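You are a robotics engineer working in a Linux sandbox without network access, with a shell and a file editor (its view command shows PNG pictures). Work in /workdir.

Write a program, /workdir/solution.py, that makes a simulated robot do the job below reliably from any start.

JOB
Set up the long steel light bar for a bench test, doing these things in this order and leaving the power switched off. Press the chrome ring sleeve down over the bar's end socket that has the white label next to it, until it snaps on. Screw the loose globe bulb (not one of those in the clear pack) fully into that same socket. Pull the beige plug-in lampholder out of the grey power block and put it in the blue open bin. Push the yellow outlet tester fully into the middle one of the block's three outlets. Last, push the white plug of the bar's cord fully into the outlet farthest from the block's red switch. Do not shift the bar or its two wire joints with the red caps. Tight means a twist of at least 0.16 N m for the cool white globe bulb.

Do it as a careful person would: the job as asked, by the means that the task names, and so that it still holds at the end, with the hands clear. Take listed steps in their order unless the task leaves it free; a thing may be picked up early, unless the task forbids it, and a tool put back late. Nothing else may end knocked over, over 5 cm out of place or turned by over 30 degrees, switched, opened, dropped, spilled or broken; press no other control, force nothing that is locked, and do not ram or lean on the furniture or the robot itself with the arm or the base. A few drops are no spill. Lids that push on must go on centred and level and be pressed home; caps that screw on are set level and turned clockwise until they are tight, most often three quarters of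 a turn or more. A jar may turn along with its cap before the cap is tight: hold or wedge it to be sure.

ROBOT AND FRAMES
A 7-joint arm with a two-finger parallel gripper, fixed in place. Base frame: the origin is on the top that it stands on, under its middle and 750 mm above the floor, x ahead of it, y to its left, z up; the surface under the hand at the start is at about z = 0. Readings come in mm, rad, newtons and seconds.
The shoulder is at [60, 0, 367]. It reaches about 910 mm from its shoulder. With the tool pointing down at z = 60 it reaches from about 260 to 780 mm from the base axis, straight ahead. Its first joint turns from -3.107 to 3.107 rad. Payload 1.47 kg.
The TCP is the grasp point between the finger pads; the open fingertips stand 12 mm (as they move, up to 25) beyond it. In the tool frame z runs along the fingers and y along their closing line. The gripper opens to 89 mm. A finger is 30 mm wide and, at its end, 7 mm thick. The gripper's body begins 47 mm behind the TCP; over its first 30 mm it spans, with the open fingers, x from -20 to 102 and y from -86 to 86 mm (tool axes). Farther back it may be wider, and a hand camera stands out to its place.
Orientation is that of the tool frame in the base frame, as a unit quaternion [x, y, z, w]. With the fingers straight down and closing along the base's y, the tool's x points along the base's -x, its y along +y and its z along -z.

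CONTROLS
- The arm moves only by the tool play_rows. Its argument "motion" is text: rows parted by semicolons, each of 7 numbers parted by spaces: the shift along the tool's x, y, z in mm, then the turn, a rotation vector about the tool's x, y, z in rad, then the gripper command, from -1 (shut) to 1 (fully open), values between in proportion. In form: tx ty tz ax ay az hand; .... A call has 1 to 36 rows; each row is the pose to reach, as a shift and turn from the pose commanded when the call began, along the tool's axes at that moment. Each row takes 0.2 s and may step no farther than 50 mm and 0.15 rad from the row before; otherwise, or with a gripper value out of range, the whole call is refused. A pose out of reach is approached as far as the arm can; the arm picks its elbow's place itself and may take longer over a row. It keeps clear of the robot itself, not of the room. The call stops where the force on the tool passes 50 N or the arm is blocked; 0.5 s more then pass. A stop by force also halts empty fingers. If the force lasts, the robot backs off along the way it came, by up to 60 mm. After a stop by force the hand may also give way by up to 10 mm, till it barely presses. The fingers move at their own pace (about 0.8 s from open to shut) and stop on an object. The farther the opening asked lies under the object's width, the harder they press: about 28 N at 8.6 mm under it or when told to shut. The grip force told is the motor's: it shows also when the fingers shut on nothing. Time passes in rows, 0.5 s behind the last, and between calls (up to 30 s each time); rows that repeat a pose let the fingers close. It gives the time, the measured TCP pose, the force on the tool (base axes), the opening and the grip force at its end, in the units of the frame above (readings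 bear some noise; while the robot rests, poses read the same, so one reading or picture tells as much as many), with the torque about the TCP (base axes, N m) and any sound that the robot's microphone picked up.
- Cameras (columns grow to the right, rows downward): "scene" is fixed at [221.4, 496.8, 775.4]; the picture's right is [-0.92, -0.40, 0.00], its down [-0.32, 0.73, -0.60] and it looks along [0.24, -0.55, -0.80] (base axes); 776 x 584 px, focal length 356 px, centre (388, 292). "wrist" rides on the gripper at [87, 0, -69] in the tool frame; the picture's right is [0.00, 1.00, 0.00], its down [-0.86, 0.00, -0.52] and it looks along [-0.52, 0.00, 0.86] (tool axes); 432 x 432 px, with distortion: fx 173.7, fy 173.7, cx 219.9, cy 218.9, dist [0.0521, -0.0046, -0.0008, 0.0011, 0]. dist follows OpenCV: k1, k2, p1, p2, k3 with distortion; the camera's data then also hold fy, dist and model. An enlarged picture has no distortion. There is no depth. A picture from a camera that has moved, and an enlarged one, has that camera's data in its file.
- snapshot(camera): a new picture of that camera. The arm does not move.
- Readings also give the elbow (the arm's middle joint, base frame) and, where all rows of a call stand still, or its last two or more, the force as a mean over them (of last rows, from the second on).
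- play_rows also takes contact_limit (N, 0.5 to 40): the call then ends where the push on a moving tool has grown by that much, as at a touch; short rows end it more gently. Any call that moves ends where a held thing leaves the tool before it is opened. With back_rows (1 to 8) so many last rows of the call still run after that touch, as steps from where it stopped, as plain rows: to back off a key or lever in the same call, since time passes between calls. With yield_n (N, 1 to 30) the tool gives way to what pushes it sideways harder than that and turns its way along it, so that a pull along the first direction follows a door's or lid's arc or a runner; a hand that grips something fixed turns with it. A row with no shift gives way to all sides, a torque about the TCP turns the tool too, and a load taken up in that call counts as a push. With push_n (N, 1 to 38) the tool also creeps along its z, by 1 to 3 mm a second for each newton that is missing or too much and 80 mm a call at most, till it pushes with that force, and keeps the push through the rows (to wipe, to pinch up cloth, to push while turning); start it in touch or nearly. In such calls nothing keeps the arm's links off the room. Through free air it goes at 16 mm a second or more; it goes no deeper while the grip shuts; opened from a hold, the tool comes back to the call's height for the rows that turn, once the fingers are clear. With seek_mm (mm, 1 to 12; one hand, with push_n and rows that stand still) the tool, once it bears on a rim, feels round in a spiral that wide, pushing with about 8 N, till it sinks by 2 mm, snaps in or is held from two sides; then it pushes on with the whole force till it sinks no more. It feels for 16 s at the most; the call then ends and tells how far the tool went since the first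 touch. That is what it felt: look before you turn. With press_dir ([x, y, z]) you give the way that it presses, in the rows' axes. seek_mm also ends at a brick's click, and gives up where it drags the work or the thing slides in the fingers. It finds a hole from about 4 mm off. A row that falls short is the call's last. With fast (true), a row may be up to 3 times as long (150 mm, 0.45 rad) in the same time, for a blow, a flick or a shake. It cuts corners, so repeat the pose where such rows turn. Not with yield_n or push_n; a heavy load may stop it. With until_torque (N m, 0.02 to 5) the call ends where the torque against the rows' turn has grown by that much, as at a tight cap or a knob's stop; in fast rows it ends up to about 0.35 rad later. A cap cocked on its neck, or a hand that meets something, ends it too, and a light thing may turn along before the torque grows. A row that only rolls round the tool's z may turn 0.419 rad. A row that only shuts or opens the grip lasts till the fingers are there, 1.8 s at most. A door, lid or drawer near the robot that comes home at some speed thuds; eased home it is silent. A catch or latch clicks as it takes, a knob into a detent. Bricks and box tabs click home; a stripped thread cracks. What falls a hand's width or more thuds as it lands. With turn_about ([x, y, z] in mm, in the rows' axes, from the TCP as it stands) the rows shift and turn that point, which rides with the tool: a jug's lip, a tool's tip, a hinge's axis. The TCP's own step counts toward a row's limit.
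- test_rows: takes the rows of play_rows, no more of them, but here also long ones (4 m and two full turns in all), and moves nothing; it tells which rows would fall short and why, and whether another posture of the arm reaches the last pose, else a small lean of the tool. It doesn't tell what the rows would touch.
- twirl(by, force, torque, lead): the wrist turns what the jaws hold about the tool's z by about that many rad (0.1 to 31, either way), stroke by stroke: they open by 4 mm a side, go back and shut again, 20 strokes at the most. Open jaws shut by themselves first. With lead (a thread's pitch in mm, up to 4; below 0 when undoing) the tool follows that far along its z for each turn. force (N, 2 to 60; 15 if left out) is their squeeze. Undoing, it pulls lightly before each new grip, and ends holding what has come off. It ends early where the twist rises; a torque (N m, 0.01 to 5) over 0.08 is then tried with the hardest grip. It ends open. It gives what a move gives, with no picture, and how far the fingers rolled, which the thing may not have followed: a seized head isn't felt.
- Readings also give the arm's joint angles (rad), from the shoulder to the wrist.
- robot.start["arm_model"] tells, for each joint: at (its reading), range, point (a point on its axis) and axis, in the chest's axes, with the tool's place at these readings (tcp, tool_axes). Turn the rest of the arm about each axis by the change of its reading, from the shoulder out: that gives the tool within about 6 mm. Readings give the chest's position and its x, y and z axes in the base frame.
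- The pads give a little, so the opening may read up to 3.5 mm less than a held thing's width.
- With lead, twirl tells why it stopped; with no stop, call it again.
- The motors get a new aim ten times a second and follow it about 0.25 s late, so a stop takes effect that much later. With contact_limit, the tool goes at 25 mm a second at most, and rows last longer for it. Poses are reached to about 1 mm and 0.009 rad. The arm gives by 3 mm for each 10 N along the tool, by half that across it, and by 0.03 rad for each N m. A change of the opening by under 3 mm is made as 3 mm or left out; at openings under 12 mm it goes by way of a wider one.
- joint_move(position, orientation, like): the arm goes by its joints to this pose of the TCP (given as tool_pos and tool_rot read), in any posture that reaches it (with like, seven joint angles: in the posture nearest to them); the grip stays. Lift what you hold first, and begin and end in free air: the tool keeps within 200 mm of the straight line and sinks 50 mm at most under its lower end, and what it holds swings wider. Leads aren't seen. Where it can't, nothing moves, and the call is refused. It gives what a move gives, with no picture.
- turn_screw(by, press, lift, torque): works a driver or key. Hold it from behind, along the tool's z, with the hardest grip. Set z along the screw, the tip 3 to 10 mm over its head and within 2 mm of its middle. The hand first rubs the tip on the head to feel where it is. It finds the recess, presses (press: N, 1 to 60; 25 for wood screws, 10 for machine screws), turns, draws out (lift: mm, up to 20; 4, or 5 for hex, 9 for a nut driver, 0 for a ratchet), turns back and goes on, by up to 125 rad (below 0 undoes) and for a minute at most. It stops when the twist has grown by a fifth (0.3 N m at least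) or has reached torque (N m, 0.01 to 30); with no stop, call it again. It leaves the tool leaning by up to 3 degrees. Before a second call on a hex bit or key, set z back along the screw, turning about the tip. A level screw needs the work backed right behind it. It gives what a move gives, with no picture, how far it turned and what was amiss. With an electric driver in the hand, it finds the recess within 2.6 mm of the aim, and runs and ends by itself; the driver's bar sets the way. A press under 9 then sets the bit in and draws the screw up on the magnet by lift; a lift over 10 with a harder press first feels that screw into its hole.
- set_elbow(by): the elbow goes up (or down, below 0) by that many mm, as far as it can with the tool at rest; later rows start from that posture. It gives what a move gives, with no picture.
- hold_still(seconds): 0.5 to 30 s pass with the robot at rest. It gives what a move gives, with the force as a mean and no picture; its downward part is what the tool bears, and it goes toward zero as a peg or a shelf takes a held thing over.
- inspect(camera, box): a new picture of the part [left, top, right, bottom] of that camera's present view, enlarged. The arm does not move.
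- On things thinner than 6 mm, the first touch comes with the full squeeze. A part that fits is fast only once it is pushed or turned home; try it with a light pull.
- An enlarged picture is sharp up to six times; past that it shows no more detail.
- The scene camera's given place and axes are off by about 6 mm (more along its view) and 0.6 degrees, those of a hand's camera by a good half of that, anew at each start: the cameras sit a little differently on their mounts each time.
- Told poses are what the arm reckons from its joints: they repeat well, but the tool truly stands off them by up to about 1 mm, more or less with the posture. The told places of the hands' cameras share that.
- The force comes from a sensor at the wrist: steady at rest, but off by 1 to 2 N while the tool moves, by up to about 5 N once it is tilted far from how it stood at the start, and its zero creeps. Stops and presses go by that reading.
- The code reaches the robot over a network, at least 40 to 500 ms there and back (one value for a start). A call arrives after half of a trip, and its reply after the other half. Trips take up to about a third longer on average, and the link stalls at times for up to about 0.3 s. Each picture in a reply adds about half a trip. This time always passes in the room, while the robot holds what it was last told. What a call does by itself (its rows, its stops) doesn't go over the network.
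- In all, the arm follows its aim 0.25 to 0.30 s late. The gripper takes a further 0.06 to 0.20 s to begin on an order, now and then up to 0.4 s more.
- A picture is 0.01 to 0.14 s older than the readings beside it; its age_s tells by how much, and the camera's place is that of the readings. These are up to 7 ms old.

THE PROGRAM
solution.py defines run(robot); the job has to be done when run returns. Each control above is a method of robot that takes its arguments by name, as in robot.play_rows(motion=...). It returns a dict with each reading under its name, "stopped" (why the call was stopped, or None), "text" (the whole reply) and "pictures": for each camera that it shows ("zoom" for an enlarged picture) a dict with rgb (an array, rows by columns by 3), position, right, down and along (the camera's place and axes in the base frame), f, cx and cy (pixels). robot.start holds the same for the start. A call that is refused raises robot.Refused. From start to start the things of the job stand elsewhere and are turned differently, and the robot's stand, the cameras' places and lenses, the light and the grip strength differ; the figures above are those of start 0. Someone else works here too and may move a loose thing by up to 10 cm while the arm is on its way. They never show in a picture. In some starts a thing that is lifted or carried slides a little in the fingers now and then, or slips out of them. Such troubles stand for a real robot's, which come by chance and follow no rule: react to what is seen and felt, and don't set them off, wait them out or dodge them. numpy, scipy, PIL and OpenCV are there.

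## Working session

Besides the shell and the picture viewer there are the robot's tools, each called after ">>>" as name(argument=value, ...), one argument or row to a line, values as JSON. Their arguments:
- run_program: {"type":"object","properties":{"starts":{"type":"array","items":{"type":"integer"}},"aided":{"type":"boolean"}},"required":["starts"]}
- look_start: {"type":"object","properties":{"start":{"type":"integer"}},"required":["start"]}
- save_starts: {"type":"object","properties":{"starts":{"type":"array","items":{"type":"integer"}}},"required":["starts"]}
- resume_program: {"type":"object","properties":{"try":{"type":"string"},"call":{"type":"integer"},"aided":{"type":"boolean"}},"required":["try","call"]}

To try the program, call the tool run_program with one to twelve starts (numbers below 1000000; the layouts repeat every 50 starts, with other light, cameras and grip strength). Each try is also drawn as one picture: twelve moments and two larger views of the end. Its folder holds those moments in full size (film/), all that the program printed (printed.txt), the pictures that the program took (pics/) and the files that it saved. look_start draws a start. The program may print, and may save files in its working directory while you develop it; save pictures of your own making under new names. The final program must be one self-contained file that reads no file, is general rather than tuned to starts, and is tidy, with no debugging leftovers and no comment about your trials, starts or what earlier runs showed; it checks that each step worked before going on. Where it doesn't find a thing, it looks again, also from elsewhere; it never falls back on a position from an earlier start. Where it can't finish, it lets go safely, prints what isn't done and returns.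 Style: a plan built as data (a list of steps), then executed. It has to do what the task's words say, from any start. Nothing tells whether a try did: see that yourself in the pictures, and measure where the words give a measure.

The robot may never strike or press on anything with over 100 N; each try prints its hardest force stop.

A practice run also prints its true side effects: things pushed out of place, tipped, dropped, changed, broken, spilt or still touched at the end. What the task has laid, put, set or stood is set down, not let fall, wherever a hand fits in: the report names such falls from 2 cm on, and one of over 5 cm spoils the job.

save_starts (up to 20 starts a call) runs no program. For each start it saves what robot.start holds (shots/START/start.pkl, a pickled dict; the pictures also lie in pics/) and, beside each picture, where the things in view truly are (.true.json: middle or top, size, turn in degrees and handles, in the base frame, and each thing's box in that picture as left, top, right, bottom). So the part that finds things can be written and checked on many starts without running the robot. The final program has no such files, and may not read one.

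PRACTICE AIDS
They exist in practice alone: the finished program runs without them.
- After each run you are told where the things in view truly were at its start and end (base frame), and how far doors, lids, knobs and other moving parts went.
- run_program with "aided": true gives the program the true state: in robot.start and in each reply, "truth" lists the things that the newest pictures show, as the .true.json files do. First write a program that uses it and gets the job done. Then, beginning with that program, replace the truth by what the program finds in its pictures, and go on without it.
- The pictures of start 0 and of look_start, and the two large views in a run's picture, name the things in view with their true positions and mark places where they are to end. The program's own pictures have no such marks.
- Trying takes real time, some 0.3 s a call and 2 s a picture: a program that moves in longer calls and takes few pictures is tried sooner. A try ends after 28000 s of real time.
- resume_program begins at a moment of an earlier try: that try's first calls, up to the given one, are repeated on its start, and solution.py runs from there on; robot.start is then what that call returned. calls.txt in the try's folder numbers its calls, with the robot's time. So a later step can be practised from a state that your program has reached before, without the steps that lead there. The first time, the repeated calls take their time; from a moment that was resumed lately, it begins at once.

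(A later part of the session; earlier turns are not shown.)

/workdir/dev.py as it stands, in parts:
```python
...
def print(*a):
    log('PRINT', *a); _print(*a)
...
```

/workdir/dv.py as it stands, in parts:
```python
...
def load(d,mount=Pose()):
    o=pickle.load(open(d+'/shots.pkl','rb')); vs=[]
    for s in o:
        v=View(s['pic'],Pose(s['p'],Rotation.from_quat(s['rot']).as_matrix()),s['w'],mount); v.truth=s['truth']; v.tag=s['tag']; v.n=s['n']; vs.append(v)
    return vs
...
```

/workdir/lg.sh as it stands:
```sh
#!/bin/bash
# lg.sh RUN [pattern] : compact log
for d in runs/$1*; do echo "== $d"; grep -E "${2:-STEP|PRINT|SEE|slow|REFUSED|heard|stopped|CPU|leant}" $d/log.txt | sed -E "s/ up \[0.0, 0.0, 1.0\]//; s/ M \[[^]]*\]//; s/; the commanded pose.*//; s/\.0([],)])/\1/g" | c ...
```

>>> run_program(
  starts=[1,2,9],
  aided=true,
)

```text
start 1: the program ran to its end; ended at 0 s after 0 calls; force stops 0; side effects: none; picture: runs/052_start1/film.png
truly, at the start (base frame, mm): fourth lampholder middle [279.0, 203.0, 17.0], turned to 0.0 degrees (shut -2.0, open 2.0); plug-in lampholder middle [240.0, -295.0, 53.0], turned -90.0 degrees; parts bin top [466.0, -394.0, 4.0], turned 175.0 degrees; outlet tester middle [328.0, -91.0, 14.0], turned -107.0 degrees; middle bench outlet middle [240.0, -245.0, 31.0], turned -90.0 degrees; extension cord plug middle [71.0, 320.0, 8.0], turned -91.0 degrees; left bench outlet middle [240.0, -195.0, 31.0], turned -90.0 degrees; cool white globe bulb middle [440.0, 50.0, 50.0], turned -90.0 degrees; packed mirror middle [623.0, 357.0, 280.0], turned -90.0 degrees; parts dish middle [590.0, -205.0, 21.0], turned -90.0 degrees; mounting crossbar middle [375.0, 209.0, 1.0], turned -111.0 degrees
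truly, at the end (base frame, mm): fourth lampholder middle [279.0, 203.0, 17.0], turned to 0.0 degrees (shut -2.0, open 2.0); plug-in lampholder middle [240.0, -295.0, 53.0], turned -90.0 degrees; parts bin top [466.0, -394.0, 4.0], turned 175.0 degrees; outlet tester middle [328.0, -91.0, 14.0], turned -107.0 degrees; middle bench outlet middle [240.0, -245.0, 31.0], turned -90.0 degrees; extension cord plug middle [71.0, 320.0, 8.0], turned -91.0 degrees; left bench outlet middle [240.0, -195.0, 31.0], turned -90.0 degrees; cool white globe bulb middle [440.0, 50.0, 50.0], turned -90.0 degrees; packed mirror middle [623.0, 357.0, 280.0], turned -90.0 degrees; parts dish middle [590.0, -205.0, 21.0], turned -90.0 degrees; mounting crossbar middle [375.0, 209.0, 1.0], turned -111.0 degrees
truly, parts that move: fourth lampholder turns from -2 (shut) to 2 (open) degrees: 0 at the start, 0 to 0 on the way, 0 at the end
While trying to find the power block and the light bar: there is no way to reach it.
While trying to find the power block and the light bar: there is no way to reach it.
Not done: find the power block and the light bar; measure the outlets; find the bin, the tester and the bulb; press the sleeve onto the labelled socket; set the bulb in that socket; screw the bulb tight; move the lampholder from the block to the bin; push the tester into the middle outlet

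start 2: the program ran to its end; ended at 299 s after 197 calls; force stops 0; side effects: none; picture: runs/052_start2/film.png
truly, at the start (base frame, mm): fourth lampholder middle [279.0, 603.0, 17.0], turned to 0.0 degrees (shut -2.0, open 2.0); plug-in lampholder middle [240.0, 105.0, 53.0], turned -90.0 degrees; parts bin top [423.0, 158.0, 4.0], turned 178.0 degrees; outlet tester middle [329.0, 309.0, 14.0], turned -107.0 degrees; middle bench outlet middle [240.0, 155.0, 31.0], turned -90.0 degrees; extension cord plug middle [71.0, 720.0, 8.0], turned -91.0 degrees; left bench outlet middle [240.0, 205.0, 31.0], turned -90.0 degrees; battery cap middle [325.0, 223.0, 10.0], turned 99.0 degrees; voltage pen middle [335.0, 150.0, 9.0], turned 99.0 degrees; reset button middle [230.0, 66.0, 42.0], slid to -0.0 (shut 0.0, open 3.0); parts bin middle [423.0, 158.0, 38.0], turned 178.0 degrees; cool white globe bulb middle [440.0, 450.0, 50.0], turned -90.0 degrees; power block switch middle [240.0, 8.0, 44.0], turned to -12.0 degrees (shut -12.0, open 12.0)
truly, at the end (base frame, mm): plug-in lampholder middle [240.0, 104.0, 69.0], turned -90.0 degrees; parts bin top [423.0, 158.0, 4.0], turned 178.0 degrees; outlet tester middle [329.0, 309.0, 14.0], turned -107.0 degrees; middle bench outlet middle [240.0, 155.0, 31.0], turned -90.0 degrees; extension cord plug middle [71.0, 720.0, 8.0], turned -91.0 degrees; left bench outlet middle [240.0, 205.0, 31.0], turned -90.0 degrees; test button middle [250.0, 66.0, 42.0], slid to -0.0 (shut 0.0, open 3.0); reset button middle [230.0, 66.0, 42.0], slid to -0.0 (shut 0.0, open 3.0); power block switch middle [240.0, 8.0, 44.0], turned to -12.0 degrees (shut -12.0, open 12.0); voltage pen button middle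 [338.0, 136.0, 20.0], slid to -0.0 (shut 0.0, open 2.0); voltage pen middle [335.0, 150.0, 9.0], turned 99.0 degrees; dimmer knob middle [240.0, -63.0, 47.0], turned to 135.0 degrees (shut -135.0, open 135.0); battery cap middle [325.0, 223.0, 10.0], turned 99.0 degrees; parts bin middle [423.0, 158.0, 38.0], turned 178.0 degrees; cross screwdriver middle [345.0, -75.0, 15.0], turned -84.0 degrees; pliers middle [183.0, -99.0, 8.0], turned 88.0 degrees
truly, parts that move: fourth lampholder turns from -2 (shut) to 2 (open) degrees: 0 at the start, -0.2 to 0 on the way, -0.2 at the end; reset button slides from 0 (shut) to 3 (open) mm: -0 at the start, -0 to -0 on the way, -0 at the end; power block switch turns from -12 (shut) to 12 (open) degrees: -12 at the start, -12 to -12 on the way, -12 at the end; dimmer knob turns from -135 (shut) to 135 (open) degrees: 135 at the start, 135 to 135 on the way, 135 at the end; test button slides from 0 (shut) to 3 (open) mm: -0 at the start, -0 to -0 on the way, -0 at the end; glass cleaner trigger turns from 0 (shut) to 20 (open) degrees: -0 at the start, -0 to -0 on the way, -0 at the end; voltage pen button slides from 0 (shut) to 2 (open) mm: -0 at the start, -0 to -0 on the way, -0 at the end; third lampholder turns from -2 (shut) to 2 (open) degrees: 0 at the start, 0 to 0 on the way, -0 at the end
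While trying to press the sleeve onto the labelled socket: the sleeve caught on the socket's rim.
bulb turned by 9.215
While trying to move the lampholder from the block to the bin: a move was refused: it found no way there; nothing moved.
While clearing up: there is no free way for the arm.
While trying to move the lampholder from the block to the bin: the lampholder is no longer where it was.
While clearing up: there is no free way for the arm.
While trying to move the lampholder from the block to the bin: there is no way to look at it.
While clearing up: there is no free way for the arm.
While trying to move the lampholder from the block to the bin: there is no way to look at it.
While clearing up: there is no free way for the arm.
While trying to move the lampholder from the block to the bin: there is no way to look at it.
While clearing up: there is no free way for the arm.
Not done: move the lampholder from the block to the bin; push the tester into the middle outlet

start 9: the program ran to its end; ended at 170 s after 89 calls; force stops 0; side effects: none; picture: runs/052_start9/film.png
truly, at the start (base frame, mm): fourth lampholder middle [229.0, 253.0, 17.0], turned to 0.0 degrees (shut -2.0, open 2.0); plug-in lampholder middle [190.0, -245.0, 53.0], turned -90.0 degrees; parts bin top [410.0, -342.0, 4.0], turned -166.0 degrees; outlet tester middle [278.0, -41.0, 14.0], turned -107.0 degrees; middle bench outlet middle [190.0, -195.0, 31.0], turned -90.0 degrees; extension cord plug middle [21.0, 370.0, 8.0], turned -91.0 degrees; left bench outlet middle [190.0, -145.0, 31.0], turned -90.0 degrees; cool white globe bulb middle [390.0, 100.0, 50.0], turned -90.0 degrees; packed mirror middle [573.0, 407.0, 280.0], turned -90.0 degrees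; mounting crossbar middle [325.0, 259.0, 1.0], turned -111.0 degrees; chrome socket sleeve middle [398.0, 327.0, 11.0], turned -90.0 degrees
truly, at the end (base frame, mm): fourth lampholder middle [229.0, 253.0, 17.0], turned to 0.0 degrees (shut -2.0, open 2.0); plug-in lampholder middle [190.0, -245.0, 53.0], turned -90.0 degrees; parts bin top [410.0, -342.0, 4.0], turned -166.0 degrees; outlet tester middle [278.0, -41.0, 14.0], turned -107.0 degrees; middle bench outlet middle [190.0, -195.0, 31.0], turned -90.0 degrees; extension cord plug middle [21.0, 370.0, 8.0], turned -91.0 degrees; left bench outlet middle [190.0, -145.0, 31.0], turned -90.0 degrees; neutral cord tail middle [131.0, 385.0, 3.0]; white wire splice middle [123.0, 435.0, 7.0], turned -152.0 degrees; wire nut middle [118.0, 445.0, 7.0], turned -152.0 degrees; split cord end middle [138.0, 338.0, 2.0], turned -90.0 degrees; extension cord middle [119.0, 302.0, 5.0]; live cord tail middle [147.0, 401.0, 3.0]; white lead middle [194.0, 416.0, 30.0]; black lead middle [201.0, 412.0, 34.0]; wire nut middle [128.0, 468.0, 7.0], turned -127.0 degrees
truly, parts that move: fourth lampholder turns from -2 (shut) to 2 (open) degrees: 0 at the start, 0 to 0 on the way, 0 at the end; desk lamp shade turns from 0 (shut) to 30 (open) degrees: -0 at the start, -0 to -0 on the way, -0 at the end; third lampholder turns from -2 (shut) to 2 (open) degrees: 0 at the start, 0 to 0 on the way, 0 at the end; test button slides from 0 (shut) to 3 (open) mm: -0 at the start, -0 to -0 on the way, -0 at the end; power block switch turns from -12 (shut) to 12 (open) degrees: -12 at the start, -12 to -12 on the way, -12 at the end; dimmer knob turns from -135 (shut) to 135 (open) degrees: 135 at the start, 135 to 135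 on the way, 135 at the end; reset button slides from 0 (shut) to 3 (open) mm: -0 at the start, -0 to -0 on the way, -0 at the end; voltage pen button slides from 0 (shut) to 2 (open) mm: -0 at the start, -0 to -0 on the way, -0 at the end
While trying to find the bin, the tester and the bulb: the tester is not to be found.
While trying to find the bin, the tester and the bulb: the tester is not to be found.
Not done: find the bin, the tester and the bulb; press the sleeve onto the labelled socket; set the bulb in that socket; screw the bulb tight; move the lampholder from the block to the bin; push the tester into the middle outlet
```

```bash
cd /workdir && W=150 ./lg.sh 052 "PRINT|SLID|slow ch|REFUSED|CPU|leant|sank|left the"
```

```text
== runs/052_start1
PRINT While trying to find the power block and the light bar: there is no way to reach it.
PRINT While trying to find the power block and the light bar: there is no way to reach it.
PRINT Not done: find the power block and the light bar; measure the outlets; find the bin, the tester and the bulb; press the sleeve onto the labelled
CPU 0.43578842999999995
== runs/052_start2
PRINT While trying to press the sleeve onto the labelled socket: the sleeve caught on the socket's rim.
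PRINT bulb turned by 9.215
#183 joint_move REFUSED it found no way there; nothing moved bin_lampholder>carry>travel [-0.37130111167280533, -0.1483693123883667, 0.692998520506633
PRINT While trying to move the lampholder from the block to the bin: a move was refused: it found no way there; nothing moved.
PRINT While clearing up: there is no free way for the arm.
PRINT While trying to move the lampholder from the block to the bin: the lampholder is no longer where it was.
PRINT While clearing up: there is no free way for the arm.
PRINT While trying to move the lampholder from the block to the bin: there is no way to look at it.
PRINT While clearing up: there is no free way for the arm.
PRINT While trying to move the lampholder from the block to the bin: there is no way to look at it.
PRINT While clearing up: there is no free way for the arm.
PRINT While trying to move the lampholder from the block to the bin: there is no way to look at it.
PRINT While clearing up: there is no free way for the arm.
PRINT Not done: move the lampholder from the block to the bin; push the tester into the middle outlet
CPU 24.153778723000002
== runs/052_start9
PRINT While trying to find the bin, the tester and the bulb: the tester is not to be found.
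PRINT While trying to find the bin, the tester and the bulb: the tester is not to be found.
PRINT Not done: find the bin, the tester and the bulb; press the sleeve onto the labelled socket; set the bulb in that socket; screw the bulb tight; m
CPU 62.164859813
```

```bash
cd /workdir && grep -E "SEE TESTER|pic .*find_loose" runs/052_start9/log.txt | head -14 | cut -c1-150; echo; grep -E "^#(17[89]|18[0-9]) " runs/052_start2/log.txt | grep -v " pic " | sed -E 's/bin_lampholder>//; s/ M \[[^]]*\]//; s/(\.[0-9]{2})[0-9]+/\1/g' | cut -c1-190; grep -E "press_sleeve>(line_up|touch)|SEE SOCKET|HELD sleeve" runs/052_start2/log.txt | grep -v " pic " | head -9 | sed -E 's/ q \[[^]]*\]//' | cut -c1-150; python - <<'E'
import pickle,numpy as np
for n in range(35):
    s=pickle.load(open('shots/%d/start.pkl'%n,'rb')); print(n,np.round(s['pictures']['scene']['position']).astype(int).tolist(),end='; ')
E
```

```text
#22 pic 7 find_loose_things>find>wide
#24 pic 8 find_loose_things>find>examine>zoom
#26 pic 9 find_loose_things>find>wide
   SEE TESTER 0.35 [275.2 -41.   13.5] yaw 167 up [0.0, 0.0, -1.0] TRUE [([278.0, -41.0, 14.0], -107.0, 90)]
   SEE TESTER 0.23 [ 163.8 -314.8   15.5] yaw -121 up [0.0, 1.0, 0.0] TRUE [([278.0, -41.0, 14.0], -107.0, 90)]
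#28 pic 10 find_loose_things>find>wide
   SEE TESTER 0.42 [275.3 -37.6  13.5] yaw 163 up [0.0, 0.0, -1.0] TRUE [([278.0, -41.0, 14.0], -107.0, 90)]
   SEE TESTER 0.28 [ 132.9 -294.6   13.5] yaw 90 up [0.0, 0.0, 1.0] TRUE [([278.0, -41.0, 14.0], -107.0, 90)]
#31 pic 11 find_loose_things>find>wide
   SEE TESTER 0.44 [277.5 -39.8  15.5] yaw 166 up [0.0, -1.0, 0.0] TRUE [([278.0, -41.0, 14.0], -107.0, 90)]
#36 pic 12 find_loose_things>find>wide
   SEE TESTER 0.45 [293.  -45.2  13.5] yaw -19 up [0.0, 0.0, -1.0] TRUE [([278.0, -41.0, 14.0], -107.0, 90)]
#40 pic 13 find_loose_things>find>wide
   SEE TESTER none

#178 play_ pick>line t272 [240.3 103.9  70.1] F [0.  0.2 0.2] w 51.9 q [-1.82, -0.41, 2.05, 2.82, -1.9, -0.38, 2.19] 
#179 play_ pick>grip t273 [240.4 104.5  70.2] F [-0.4  3.2  0.6] w 35.1 q [-1.82, -0.41, 2.05, 2.82, -1.89, -0.38, 2.18] 
#180 play_ line t275 [240.  104.  110.3] F [-0.1  0.2 -0.3] w 35.1 q [-1.44, -0.41, 1.7, 2.76, -2.22, -0.51, 2.55] ['heard: pop']
#181 play_ lift>line t276 [240.2 103.8 150.2] F [ 0.2  0.2 -0.2] w 35.1 q [-1.15, -0.48, 1.39, 2.74, -2.33, -0.68, 2.67] 
#182 joint carry>travel t278 [374.9 214.1 214.6] F [-0.9  0.3 -0.6] w 35.1 q [-0.75, -0.31, 1.03, 2.68, -1.76, -0.39, 2.12] 
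#183 joint_move REFUSED it found no way there; nothing moved carry>travel [-0.37, -0.14, 0.69, 2.62, -1.16, -0.12, 1.55]
#184 play_ recover>line t278 [374.8 213.7 214.4] F [-1.1  0.3 -0.4] w 35.1 q [-0.75, -0.31, 1.03, 2.68, -1.77, -0.39, 2.12] 
#185 joint find>examine>look_at>go>travel t282 [421.9 206.6 257.6] F [-1.5  0.5 -0.9] w 35.1 q [-0.34, -0.38, 0.7, 2.72, -1.48, -0.11, 1.9] 
#186 joint find>examine>look_at>go>travel t283 [428.5 182.1 284.4] F [-1.   0.9 -1.1] w 35.1 q [0.09, -0.44, 0.37, 2.79, -1.08, 0.18, 1.55] 
#187 joint find>examine>look_at>go>travel t285 [387.7 160.1 265.6] F [-0.9  0.6 -1. ] w 35.1 q [0.5, -0.51, 0.04, 2.85, -0.73, 0.46, 1.27] 
#189 joint pick>travel t287 [416.2 193.1 287.4] F [-1.3  0.7 -1.2] w 35.1 q [0.13, -0.48, 0.35, 2.81, -1.21, 0.16, 1.71] 
   SEE SOCKET 0.68 [280.6 603.2  41.5] yaw 6 up [0.0, 0.0, 1.0] TRUE [([279.0, 603.0, 17.0], None, None)]
   HELD sleeve true [-0.8 -0.5 -0.5] 0 seen [-0.2  0.7  0.3] deg 1.7 down [-0.5 -0.   0.9]
#70 play_ press_sleeve>line_up>line t97 [281.1 603.1  91.1] F [-1.   0.1  0.1] M [-0.01, -0.1, -0.04] w 49.5 
   HELD sleeve true [-0.6 -0.9 -0.2] 0 seen [ 0.   0.6 -0. ] deg 1.9 down [-0.5  0.   0.9]
#72 play_ press_sleeve>line_up>line t98 [280.8 603.2  80.7] F [-1.   0.  -0.2] M [0.02, -0.12, -0.03] w 49.5 
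#73 play_ press_sleeve>touch_down>line t101 [280.4 603.2  62.3] F [-0.9  0.4  0.4] M [-0.08, -0.07, -0.05] w 49.5 ["stopped in row 12: the force on th
   SEE SOCKET 0.69 [280.8 603.2  41.5] yaw 6 up [0.0, 0.0, 1.0] TRUE [([279.0, 603.0, 17.0], None, None)]
   HELD sleeve true [ 1.8  0.5 -0. ] 0 seen [0.  0.7 0.2] deg -0.4 down [0. 0. 1.]
#102 play_ press_sleeve>line_up>line t145 [281.5 603.2  91.4] F [-0.2 -0.2  0.2] M [0.03, -0.03, 0.0] w 49.9 
0 [221, 497, 775]; 1 [220, 645, 616]; 2 [221, 648, 615]; 3 [220, 496, 616]; 4 [222, -496, 617]; 5 [50, 645, 617]; 6 [222, 647, 615]; 7 [220, 496, 616]; 8 [222, 497, 615]; 9 [222, 498, 615]; 10 [51, 646, 776]; 11 [52, 646, 616]; 12 [398, 648, 775]; 13 [50, 646, 616]; 14 [52, 497, 616]; 15 [218, 496, 616]; 16 [221, 646, 616]; 17 [55, 647, 611]; 18 [397, 648, 775]; 19 [221, 496, 616]; 20 [50, 496, 616]; 21 [53, 647, 616]; 22 [220, 646, 776]; 23 [218, 645, 617]; 24 [52, 498, 615]; 25 [53, 498, 775]; 26 [51, 645, 617]; 27 [50, 646, 616]; 28 [222, 497, 615]; 29 [53, 647, 616]; 30 [221, 497, 615]; 31 [53, 498, 776]; 32 [52, 497, 775]; 33 [222, 497, 616]; 34 [52, 497, 615]; 
```

```bash
cd /workdir && ls && wc -l src/* && cat src/1_geometry.py src/2_arm.py
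```

```text
__pycache__
base.py
build.sh
dev.py
dv.py
exp.py
exp_collect.py
kin.py
lg.sh
lib.py
mont.py
mounts.pkl
om.py
pics
res.py
runs
sh.sh
shots
show.py
solution.py
sp.py
src
start0
t1.py
t2.py
t3.py
t4.py
t5.py
t6.py
tab.py
tab2.py
tab3.py
v
vis.py
  111 src/1_geometry.py
  312 src/2_arm.py
  289 src/3_eye.py
  106 src/4_things.py
  266 src/5_bench.py
  318 src/6_job.py
 1402 total
"""Sets up a steel light bar for a bench test.

The hand camera finds every thing; the arm then works through the list of
steps in build_plan(). Lengths are in mm, forces in N and named angles in
degrees. All places are in the base frame unless a thing's own frame is named.
"""
import itertools
from collections import namedtuple

import cv2
import numpy as np
from scipy import ndimage, optimize
from scipy.spatial.transform import Rotation

UP = np.array([0.0, 0.0, 1.0])
norm = np.linalg.norm


class Trouble(Exception):
    """Something did not go as it should; the step may be tried again."""


class OutOfReach(Trouble):
    """The arm has no way to a pose."""


class Moved(Trouble):
    """A thing is not where it was seen."""


# ---------------------------------------------------------------- geometry

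def unit(v):
    v = np.asarray(v, float)
    return v / np.maximum(norm(v, axis=-1, keepdims=True), 1e-9)


def level(azimuth):
    """The level direction with this azimuth."""
    return np.array([np.cos(np.radians(azimuth)), np.sin(np.radians(azimuth)), 0.0])


def azimuth_of(v):
    return np.degrees(np.arctan2(v[1], v[0]))


def wrapped(angle):
    return (angle + 180) % 360 - 180


def turn(axis, angle):
    return cv2.Rodrigues(unit(axis) * np.radians(angle))[0]


def turn_vector(R):
    return Rotation.from_matrix(R).as_rotvec()


def axes_from(z, x):
    """The rotation with this z axis whose x axis lies nearest to x."""
    z = unit(z)
    x = unit(x - z * (z @ x))
    return np.column_stack([x, np.cross(z, x), z])


def pointing_down(azimuth, tilt=0.0):
    """Tool axes with the camera on the side of azimuth and the fingers tilted to that side."""
    return turn(UP, azimuth) @ turn([0, 1, 0], -tilt) @ np.diag([1.0, -1.0, -1.0])


def grid(*spans):
    return np.array(list(itertools.product(*spans)), float)


class Pose:
    """A position and a rotation. Calling it takes points from its frame to the outer one."""

    def __init__(self, p=(0, 0, 0), R=np.eye(3)):
        self.p, self.R = np.array(p, float), np.array(R, float)

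    def __call__(self, points):
        return np.asarray(points, float) @ self.R.T + self.p

    def __matmul__(self, other):
        return Pose(self(other.p), self.R @ other.R)

    def local(self, points):
        return (np.asarray(points, float) - self.p) @ self.R

    def inverse(self):
        return Pose(-self.p @ self.R, self.R.T)

    def moved(self, shift):
        return Pose(self.p + shift, self.R)

    def raised(self, height):
        return self.moved(height * UP)

    def backed(self, distance):
        return self.moved(-distance * self.R[:, 2])

    def angle_to(self, other):
        return np.degrees(norm(turn_vector(self.R.T @ other.R)))

    @property
    def yaw(self):
        return azimuth_of(self.R[:, 0])


def standing(x, y, z=0.0, yaw=0.0):
    return Pose([x, y, z], turn(UP, yaw))


# ---------------------------------------------------------------- the arm and the room

FULL_OPENING = 88.9
WRIST_LENGTH = 247.0        # from the TCP back to the wrist's bend
ELBOW_RANGE = 0.82, 3.06    # rad; it jams where stretched straight, and the arm meets itself where folded
HAND_POINTS = np.array(     # corners of the gripper's body and its camera, tool frame
    [(x, side * y, z) for side in (1, -1) for x, y, z in [
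        (20, 30, -47), (-20, 30, -47), (38, 45, -80), (-38, 45, -80), (60, 21, -55),
        (100, 21, -61), (116, 21, -87), (90, 21, -110), (-65, 25, -110), (-65, 25, -150)]], float)


def tip_length(width):
    """How far the fingertips stand beyond the TCP at this opening."""
    return np.sqrt(55 ** 2 - (width / 2 - 9) ** 2) - 30


class Kinematics:
    """Joint angles to tool pose and back."""

    def __init__(self, start):
        model, chest = start["arm_model"], np.array(start["chest position"])
        self.rest = np.array(model["at"])
        self.low, self.high = np.array(model["range"]).T
        self.low[3], self.high[3] = ELBOW_RANGE
        self.points, self.axes = np.array(model["point"]) + chest, unit(model["axis"])
        self.tool = Pose(np.array(model["tcp"]) + chest, np.array(model["tool_axes"]).T)
        self.shoulder = self.points[1]

    def forward(self, q):
        """The tool's pose, and a point and the direction of each joint's axis."""
        turns = Rotation.from_rotvec(self.axes * (q - self.rest)[:, None]).as_matrix()
        R, t = np.eye(3), np.zeros(3)
        points, axes = np.empty((2, 7, 3))
        for i in range(7):
            points[i], axes[i] = R @ self.points[i] + t, R @ self.axes[i]
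            R = R @ turns[i]
            t = points[i] - R @ self.points[i]
        return Pose(t, R) @ self.tool, points, axes

    def solve(self, pose, q):
        """The posture near q that reaches the pose with the elbow up, or None."""
        for attempt in range(45):
            tool, points, axes = self.forward(q)
            miss = np.r_[(pose.p - tool.p) / 300, cv2.Rodrigues(pose.R @ tool.R.T)[0].ravel()]
            jacobian = np.vstack([np.cross(axes, tool.p - points).T / 300, axes.T])
            inverse = np.linalg.solve(jacobian @ jacobian.T + 1e-3 * np.eye(6), jacobian).T
            step = inverse @ miss
            if attempt < 25:
                ease = np.clip(q, self.low + 0.3, self.high - 0.3) - q
                ease[2] -= 0.5 * q[2]
                step += 0.8 * (ease - inverse @ jacobian @ ease)
            size = np.abs(step).max()
            if size < 0.01 and np.abs(miss).max() < 0.002:
                return q
            q = np.clip(q + step * min(1, 0.5 / max(size, 1e-9)), self.low + 0.03, self.high - 0.03)
        return None

    def postures(self, pose):
        """The different postures that reach a pose."""
        wrist = pose.backed(WRIST_LENGTH).p - self.shoulder
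        found = []
        if norm(wrist) > 780:
            return found
        for twist, bend in (0, 1.2), (1.3, 1.0), (-1.3, 1.0), (0, -0.6):
            seed = np.array([np.arctan2(wrist[1], wrist[0]), 0, 0, 2.1, twist, bend, 0])
            x = self.forward(seed)[0].R.T @ pose.R[:, 0]
            roll = np.arctan2(x[1], x[0])
            for seed[6] in [roll] if abs(roll) < 2.2 else [2.6, -2.6]:
                q = self.solve(pose, seed.copy())
                if q is not None and all(np.abs(q - other).max() > 0.3 for other in found):
                    found.append(q)
        return found

    def strain(self, q):
        """Grows toward the joints' ends and with a swung-out elbow."""
        room = np.minimum(q - self.low, self.high - q)
        room[3] += 0.25
        return 12 * (np.maximum(0.5 - room, 0) ** 2).sum() + 0.5 * q[2] ** 2 + 0.25 * q[4] ** 2 + 0.1 * q[6] ** 2


class Room:
    """What the arm has to keep clear of, as named boxes with rounded edges."""

    def __init__(self):
        self.solids = {}
        self.put("table", Pose(), (-2000, -2000, -100), (2000, 2000, 0))

    def put(self, name, pose, low, high, rounding=0.0):
        self.solids[name] = pose, np.array(low, float), np.array(high, float), rounding

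    def remove(self, name):
        self.solids.pop(name, None)

    def gap_to(self, name, points):
        pose, low, high, rounding = self.solids[name]
        local = pose.local(points)
        beyond = np.maximum(low - local, local - high)
        return norm(np.maximum(beyond, 0), axis=-1) + np.minimum(beyond.max(axis=-1), 0) - rounding

    def gaps(self, points, skip=()):
        """Each point's distance from the nearest solid."""
        return np.min([self.gap_to(name, points) for name in self.solids if name not in skip], axis=0)


class Arm:
    """Plans and makes the moves, and keeps the newest readings."""

    def __init__(self, robot):
        self.robot, self.kin, self.room = robot, Kinematics(robot.start), Room()
        self.sounds, self.refused = "", []
        self.take(robot.start)
        self.aim = self.pose    # the pose last commanded
        self.opening = self.width if self.reply["finger_force"] < 5 else 0.0
        self.room.put("column", Pose(self.kin.shoulder), (0, 0, -400), (0, 0, 30), 70)
        self.room.put("stand", Pose(), (-145, -218, 0), (135, 218, 100))
        eye = np.array(robot.start["pictures"]["scene"]["position"])
        post = np.array([-105, np.sign(eye[1]) * 170, eye[2] + 40])
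        self.room.put("post", Pose(post), (0, 0, -1000), (0, 0, 0), 30)
        self.room.put("boom", Pose(post, axes_from(eye - post, UP)), (0, 0, 0), (0, 0, norm(eye - post)), 45)

    def take(self, reply):
        self.reply = reply
        self.pose = Pose(reply["tool_pos"], Rotation.from_quat(reply["tool_rot"]).as_matrix())
        self.q, self.width = np.array(reply["joint angles"]), reply["gripper_width"]
        self.force, self.moment = np.array(reply["contact_force"]), np.array(reply["moment"])
        self.sounds += "".join(line for line in reply["text"].splitlines() if line.startswith("heard"))
        return reply

    # Planning

    def hand_gap(self, pose, opening, skip=()):
        """The least distance between the hand and the room; fingertips may go near the table."""
        half, tip = opening / 2, tip_length(opening)
        fingers = [(x, side * (half + out), z) for x in (-15, 0, 15) for side in (1, -1)
                   for out, z in ((7, tip), (12, tip - 35), (28, -30), (42, -55))]
        gaps = self.room.gaps(pose(np.vstack([HAND_POINTS, fingers])), (*skip, "table"))
        wrist = self.room.gaps(pose([(0, 0, -z) for z in (120, 160, 200, WRIST_LENGTH)]), skip) - 46
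        return min(gaps.min(), wrist.min(), pose(HAND_POINTS)[:, 2].min())

    def link_gap(self, q, skip=()):
        """The least distance between the forearm and the room."""
        points = self.kin.forward(q)[1]
        forearm = np.linspace(points[3], points[4], 7)
        return min(self.room.gaps(forearm[:4], (*skip, "column")).min(),
                   self.room.gaps(forearm[4:], skip).min()) - 55

    def rate(self, path, opening, skip=()):
        """The cost and the first posture of the best way to follow these poses in one go."""
        best = np.inf, None
        gap = min(self.hand_gap(pose, opening, skip) for pose in path)
        if gap < 3:
            return best
        for first in self.kin.postures(path[0]):
            if any(np.abs(first - q).max() < 0.15 for q in self.refused):
                continue
            q, worst, least = first, 0.0, gap
            for pose in path:
                before, q = q, self.kin.solve(pose, q)
                if q is None or np.abs(q - before).max() > 1.7:
                    break
                worst, least = max(worst, self.kin.strain(q)), min(least, self.link_gap(q, skip) + 3)
            else:
                cost = worst + max(0.0, 20 - least) / 10 + 0.02 * ((first - self.q) ** 2).sum()
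                if least >= 3 and cost < best[0]:
                    best = cost, first
        return best

    def choose(self, options, opening, skip=(), good=0.5):
        """Picks among (penalty, paths, label); gives the label and its first path's posture.

        Every path of an option has to be within reach. A cost within `good` of
        the best that could still come ends the search.
        """
        best = np.inf, None, None
        for penalty, paths, label in sorted(options, key=lambda option: option[0]):
            if penalty + good >= best[0]:
                break
            total, postures = penalty, []
            for path in paths:
                cost, q = self.rate(path, opening, skip)
                total += cost / len(paths)
                postures.append(q)
                if total >= best[0]:
                    break
            else:
                best = total, label, postures[0]
        if best[2] is None:
            raise OutOfReach("there is no way to reach it")
        return best[1:]

    def travel_gap(self, q):
        tool = self.kin.forward(q)[0]
        load = self.room.gaps(tool([(0, 0, 30)]))[0] - 35
        return min(self.hand_gap(tool, self.width), self.link_gap(q), load)

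    def is_free(self, stops):
        """Whether the joints can go straight from each of these postures to the next."""
        way = np.vstack([np.linspace(a, b, int(np.abs(b - a).max() / 0.1) + 3)[1:] for a, b in zip(stops, stops[1:])])
        ends = [(q, self.travel_gap(q) - 4) for q in (stops[0], stops[-1])]
        return all(self.travel_gap(q) >= min(30, *(gap + 40 * np.abs(q - end).max() for end, gap in ends))
                   for q in way[:-1])

    def detours(self, a, b):
        """Lists of postures by which the arm might go from a to b, the plainest first."""
        def lifted(q, height):
            higher = self.kin.solve(self.kin.forward(q)[0].raised(height), q)
            return q - (0, height / 400, 0, 0, 0, 0, 0) if higher is None else higher

        def tucked(q):
            return np.array([q[0], -0.45, 0, 2.6, 0, 1.0, q[6]])

        middle = (a + b) / 2
        yield []
        for height in 50, 110, 180:
            yield [lifted(middle, height)]
            yield [lifted(a, height), lifted(b, height)]
        yield [tucked(middle)]
        yield [lifted(a, 110), tucked(middle), lifted(b, 110)]
        yield [lifted(a, 110), tucked(a), tucked(b), lifted(b, 110)]
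        for scatter in np.random.default_rng(0).normal(0, 0.4, (60, 7)):
            between = np.clip((middle + tucked(middle)) / 2 + scatter, self.kin.low + 0.1, self.kin.high - 0.1)
            yield [lifted(a, 60), between, lifted(b, 60)]

    def route(self, goal):
        """Postures that lead to the goal through free air."""
        for between in self.detours(self.q, goal):
            stops = [self.q, *between, goal]
            if self.is_free(stops):
                return stops
        self.refused.append(goal)
        raise OutOfReach("there is no free way for the arm")

    # Moving

    def travel(self, pose, goal):
        """Goes through free air to a pose, in the given posture."""
        stops = self.route(goal)
        postures = [q for a, b in zip(stops, stops[1:])
                    for q in np.linspace(a, b, int(np.abs(b - a)[:6].max() / 0.6) + 2)[1:]]
        for q in postures:
            tool = pose if q is postures[-1] else self.kin.forward(q)[0]
            quaternion = Rotation.from_matrix(tool.R).as_quat()
            try:
                self.take(self.robot.joint_move(position=tool.p.tolist(), orientation=quaternion.tolist(),
                                                like=q.tolist()))
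            except self.robot.Refused as refusal:
                self.refused.append(goal)
                raise OutOfReach(f"a move was refused: {refusal}") from None
            self.aim = self.pose if self.reply["stopped"] else tool
            if self.reply["stopped"]:
                raise Trouble(f"a move was stopped: {self.reply['stopped']}")

    def play(self, rows, **options):
        """Plays rows of a shift and a turn along the tool's axes; tells whether they were stopped."""
        hand = np.clip(2 * self.opening / FULL_OPENING - 1, -1, 1)
        motion = "; ".join(" ".join(f"{value:.5f}" for value in (*row, hand)) for row in rows)
        reply = self.take(self.robot.play_rows(motion=motion, **options))
        end = self.aim @ Pose(rows[-1][:3], Rotation.from_rotvec(rows[-1][3:]).as_matrix())
        short = "out of reach" in reply["text"]
        self.aim = self.pose if reply["stopped"] or short or "push_n" in options else end
        if short and not reply["stopped"] and norm(self.pose.p - end.p) > 3:
            raise Trouble("the arm fell short of a pose")
        return bool(reply["stopped"])

    def line(self, pose, stride=40.0, touch=None):
        """Goes straight to a pose. With touch, a push of that size ends it; tells whether one did."""
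        options = {"contact_limit": touch} if touch else {}
        while True:
            end = np.r_[self.aim.local(pose.p), turn_vector(self.aim.R.T @ pose.R)]
            if norm(end[:3]) < 0.2 and norm(end[3:]) < 0.003:
                return False
            count = int(max(norm(end[:3]) / stride, norm(end[3:]) / min(0.13, stride / 150))) + 1
            stopped = self.play(np.linspace(np.zeros(6), end, count + 1)[1:37], **options)
            if stopped or count <= 36:
                return stopped

    def settle(self, pose):
        """In free air, takes out what is left between the tool and a pose close by."""
        self.line(pose, stride=10)
        for _ in range(3):
            if norm(self.pose.p - pose.p) > 1.2 or self.pose.angle_to(pose) > 0.8:
                self.aim = self.pose
                self.line(pose, stride=10)

    def grip(self, opening):
        """Sets the opening (0 shuts the fingers on what lies between them) and gives the width."""
        self.opening = opening
        self.play(np.zeros((2, 6)))
        return self.width

    def nudge(self, shift, **options):
        """One row that shifts the tool's aim; tells whether it was stopped."""
        return self.play([np.r_[shift @ self.aim.R, 0, 0, 0]], **options)

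    def press(self, most, enough=lambda: False):
        """Pushes straight down, ever harder, till there is a snap, `enough` says so or the force is `most`."""
        aim, idle = self.pose.p.copy(), self.force[2]
        for _ in range(40):
            if self.heard("snap") or enough() or self.force[2] - idle >= most:
                return
            step = np.clip((most - self.force[2] + idle) / 4, 1.0, 2.5)
            if self.nudge(np.r_[np.clip(0.7 * (aim - self.pose.p)[:2], -1, 1), -step]):
                return

    def listen(self):
        self.sounds = ""

    def heard(self, sound):
        """Whether this sound has come since the last listen()."""
        return sound in self.sounds
```

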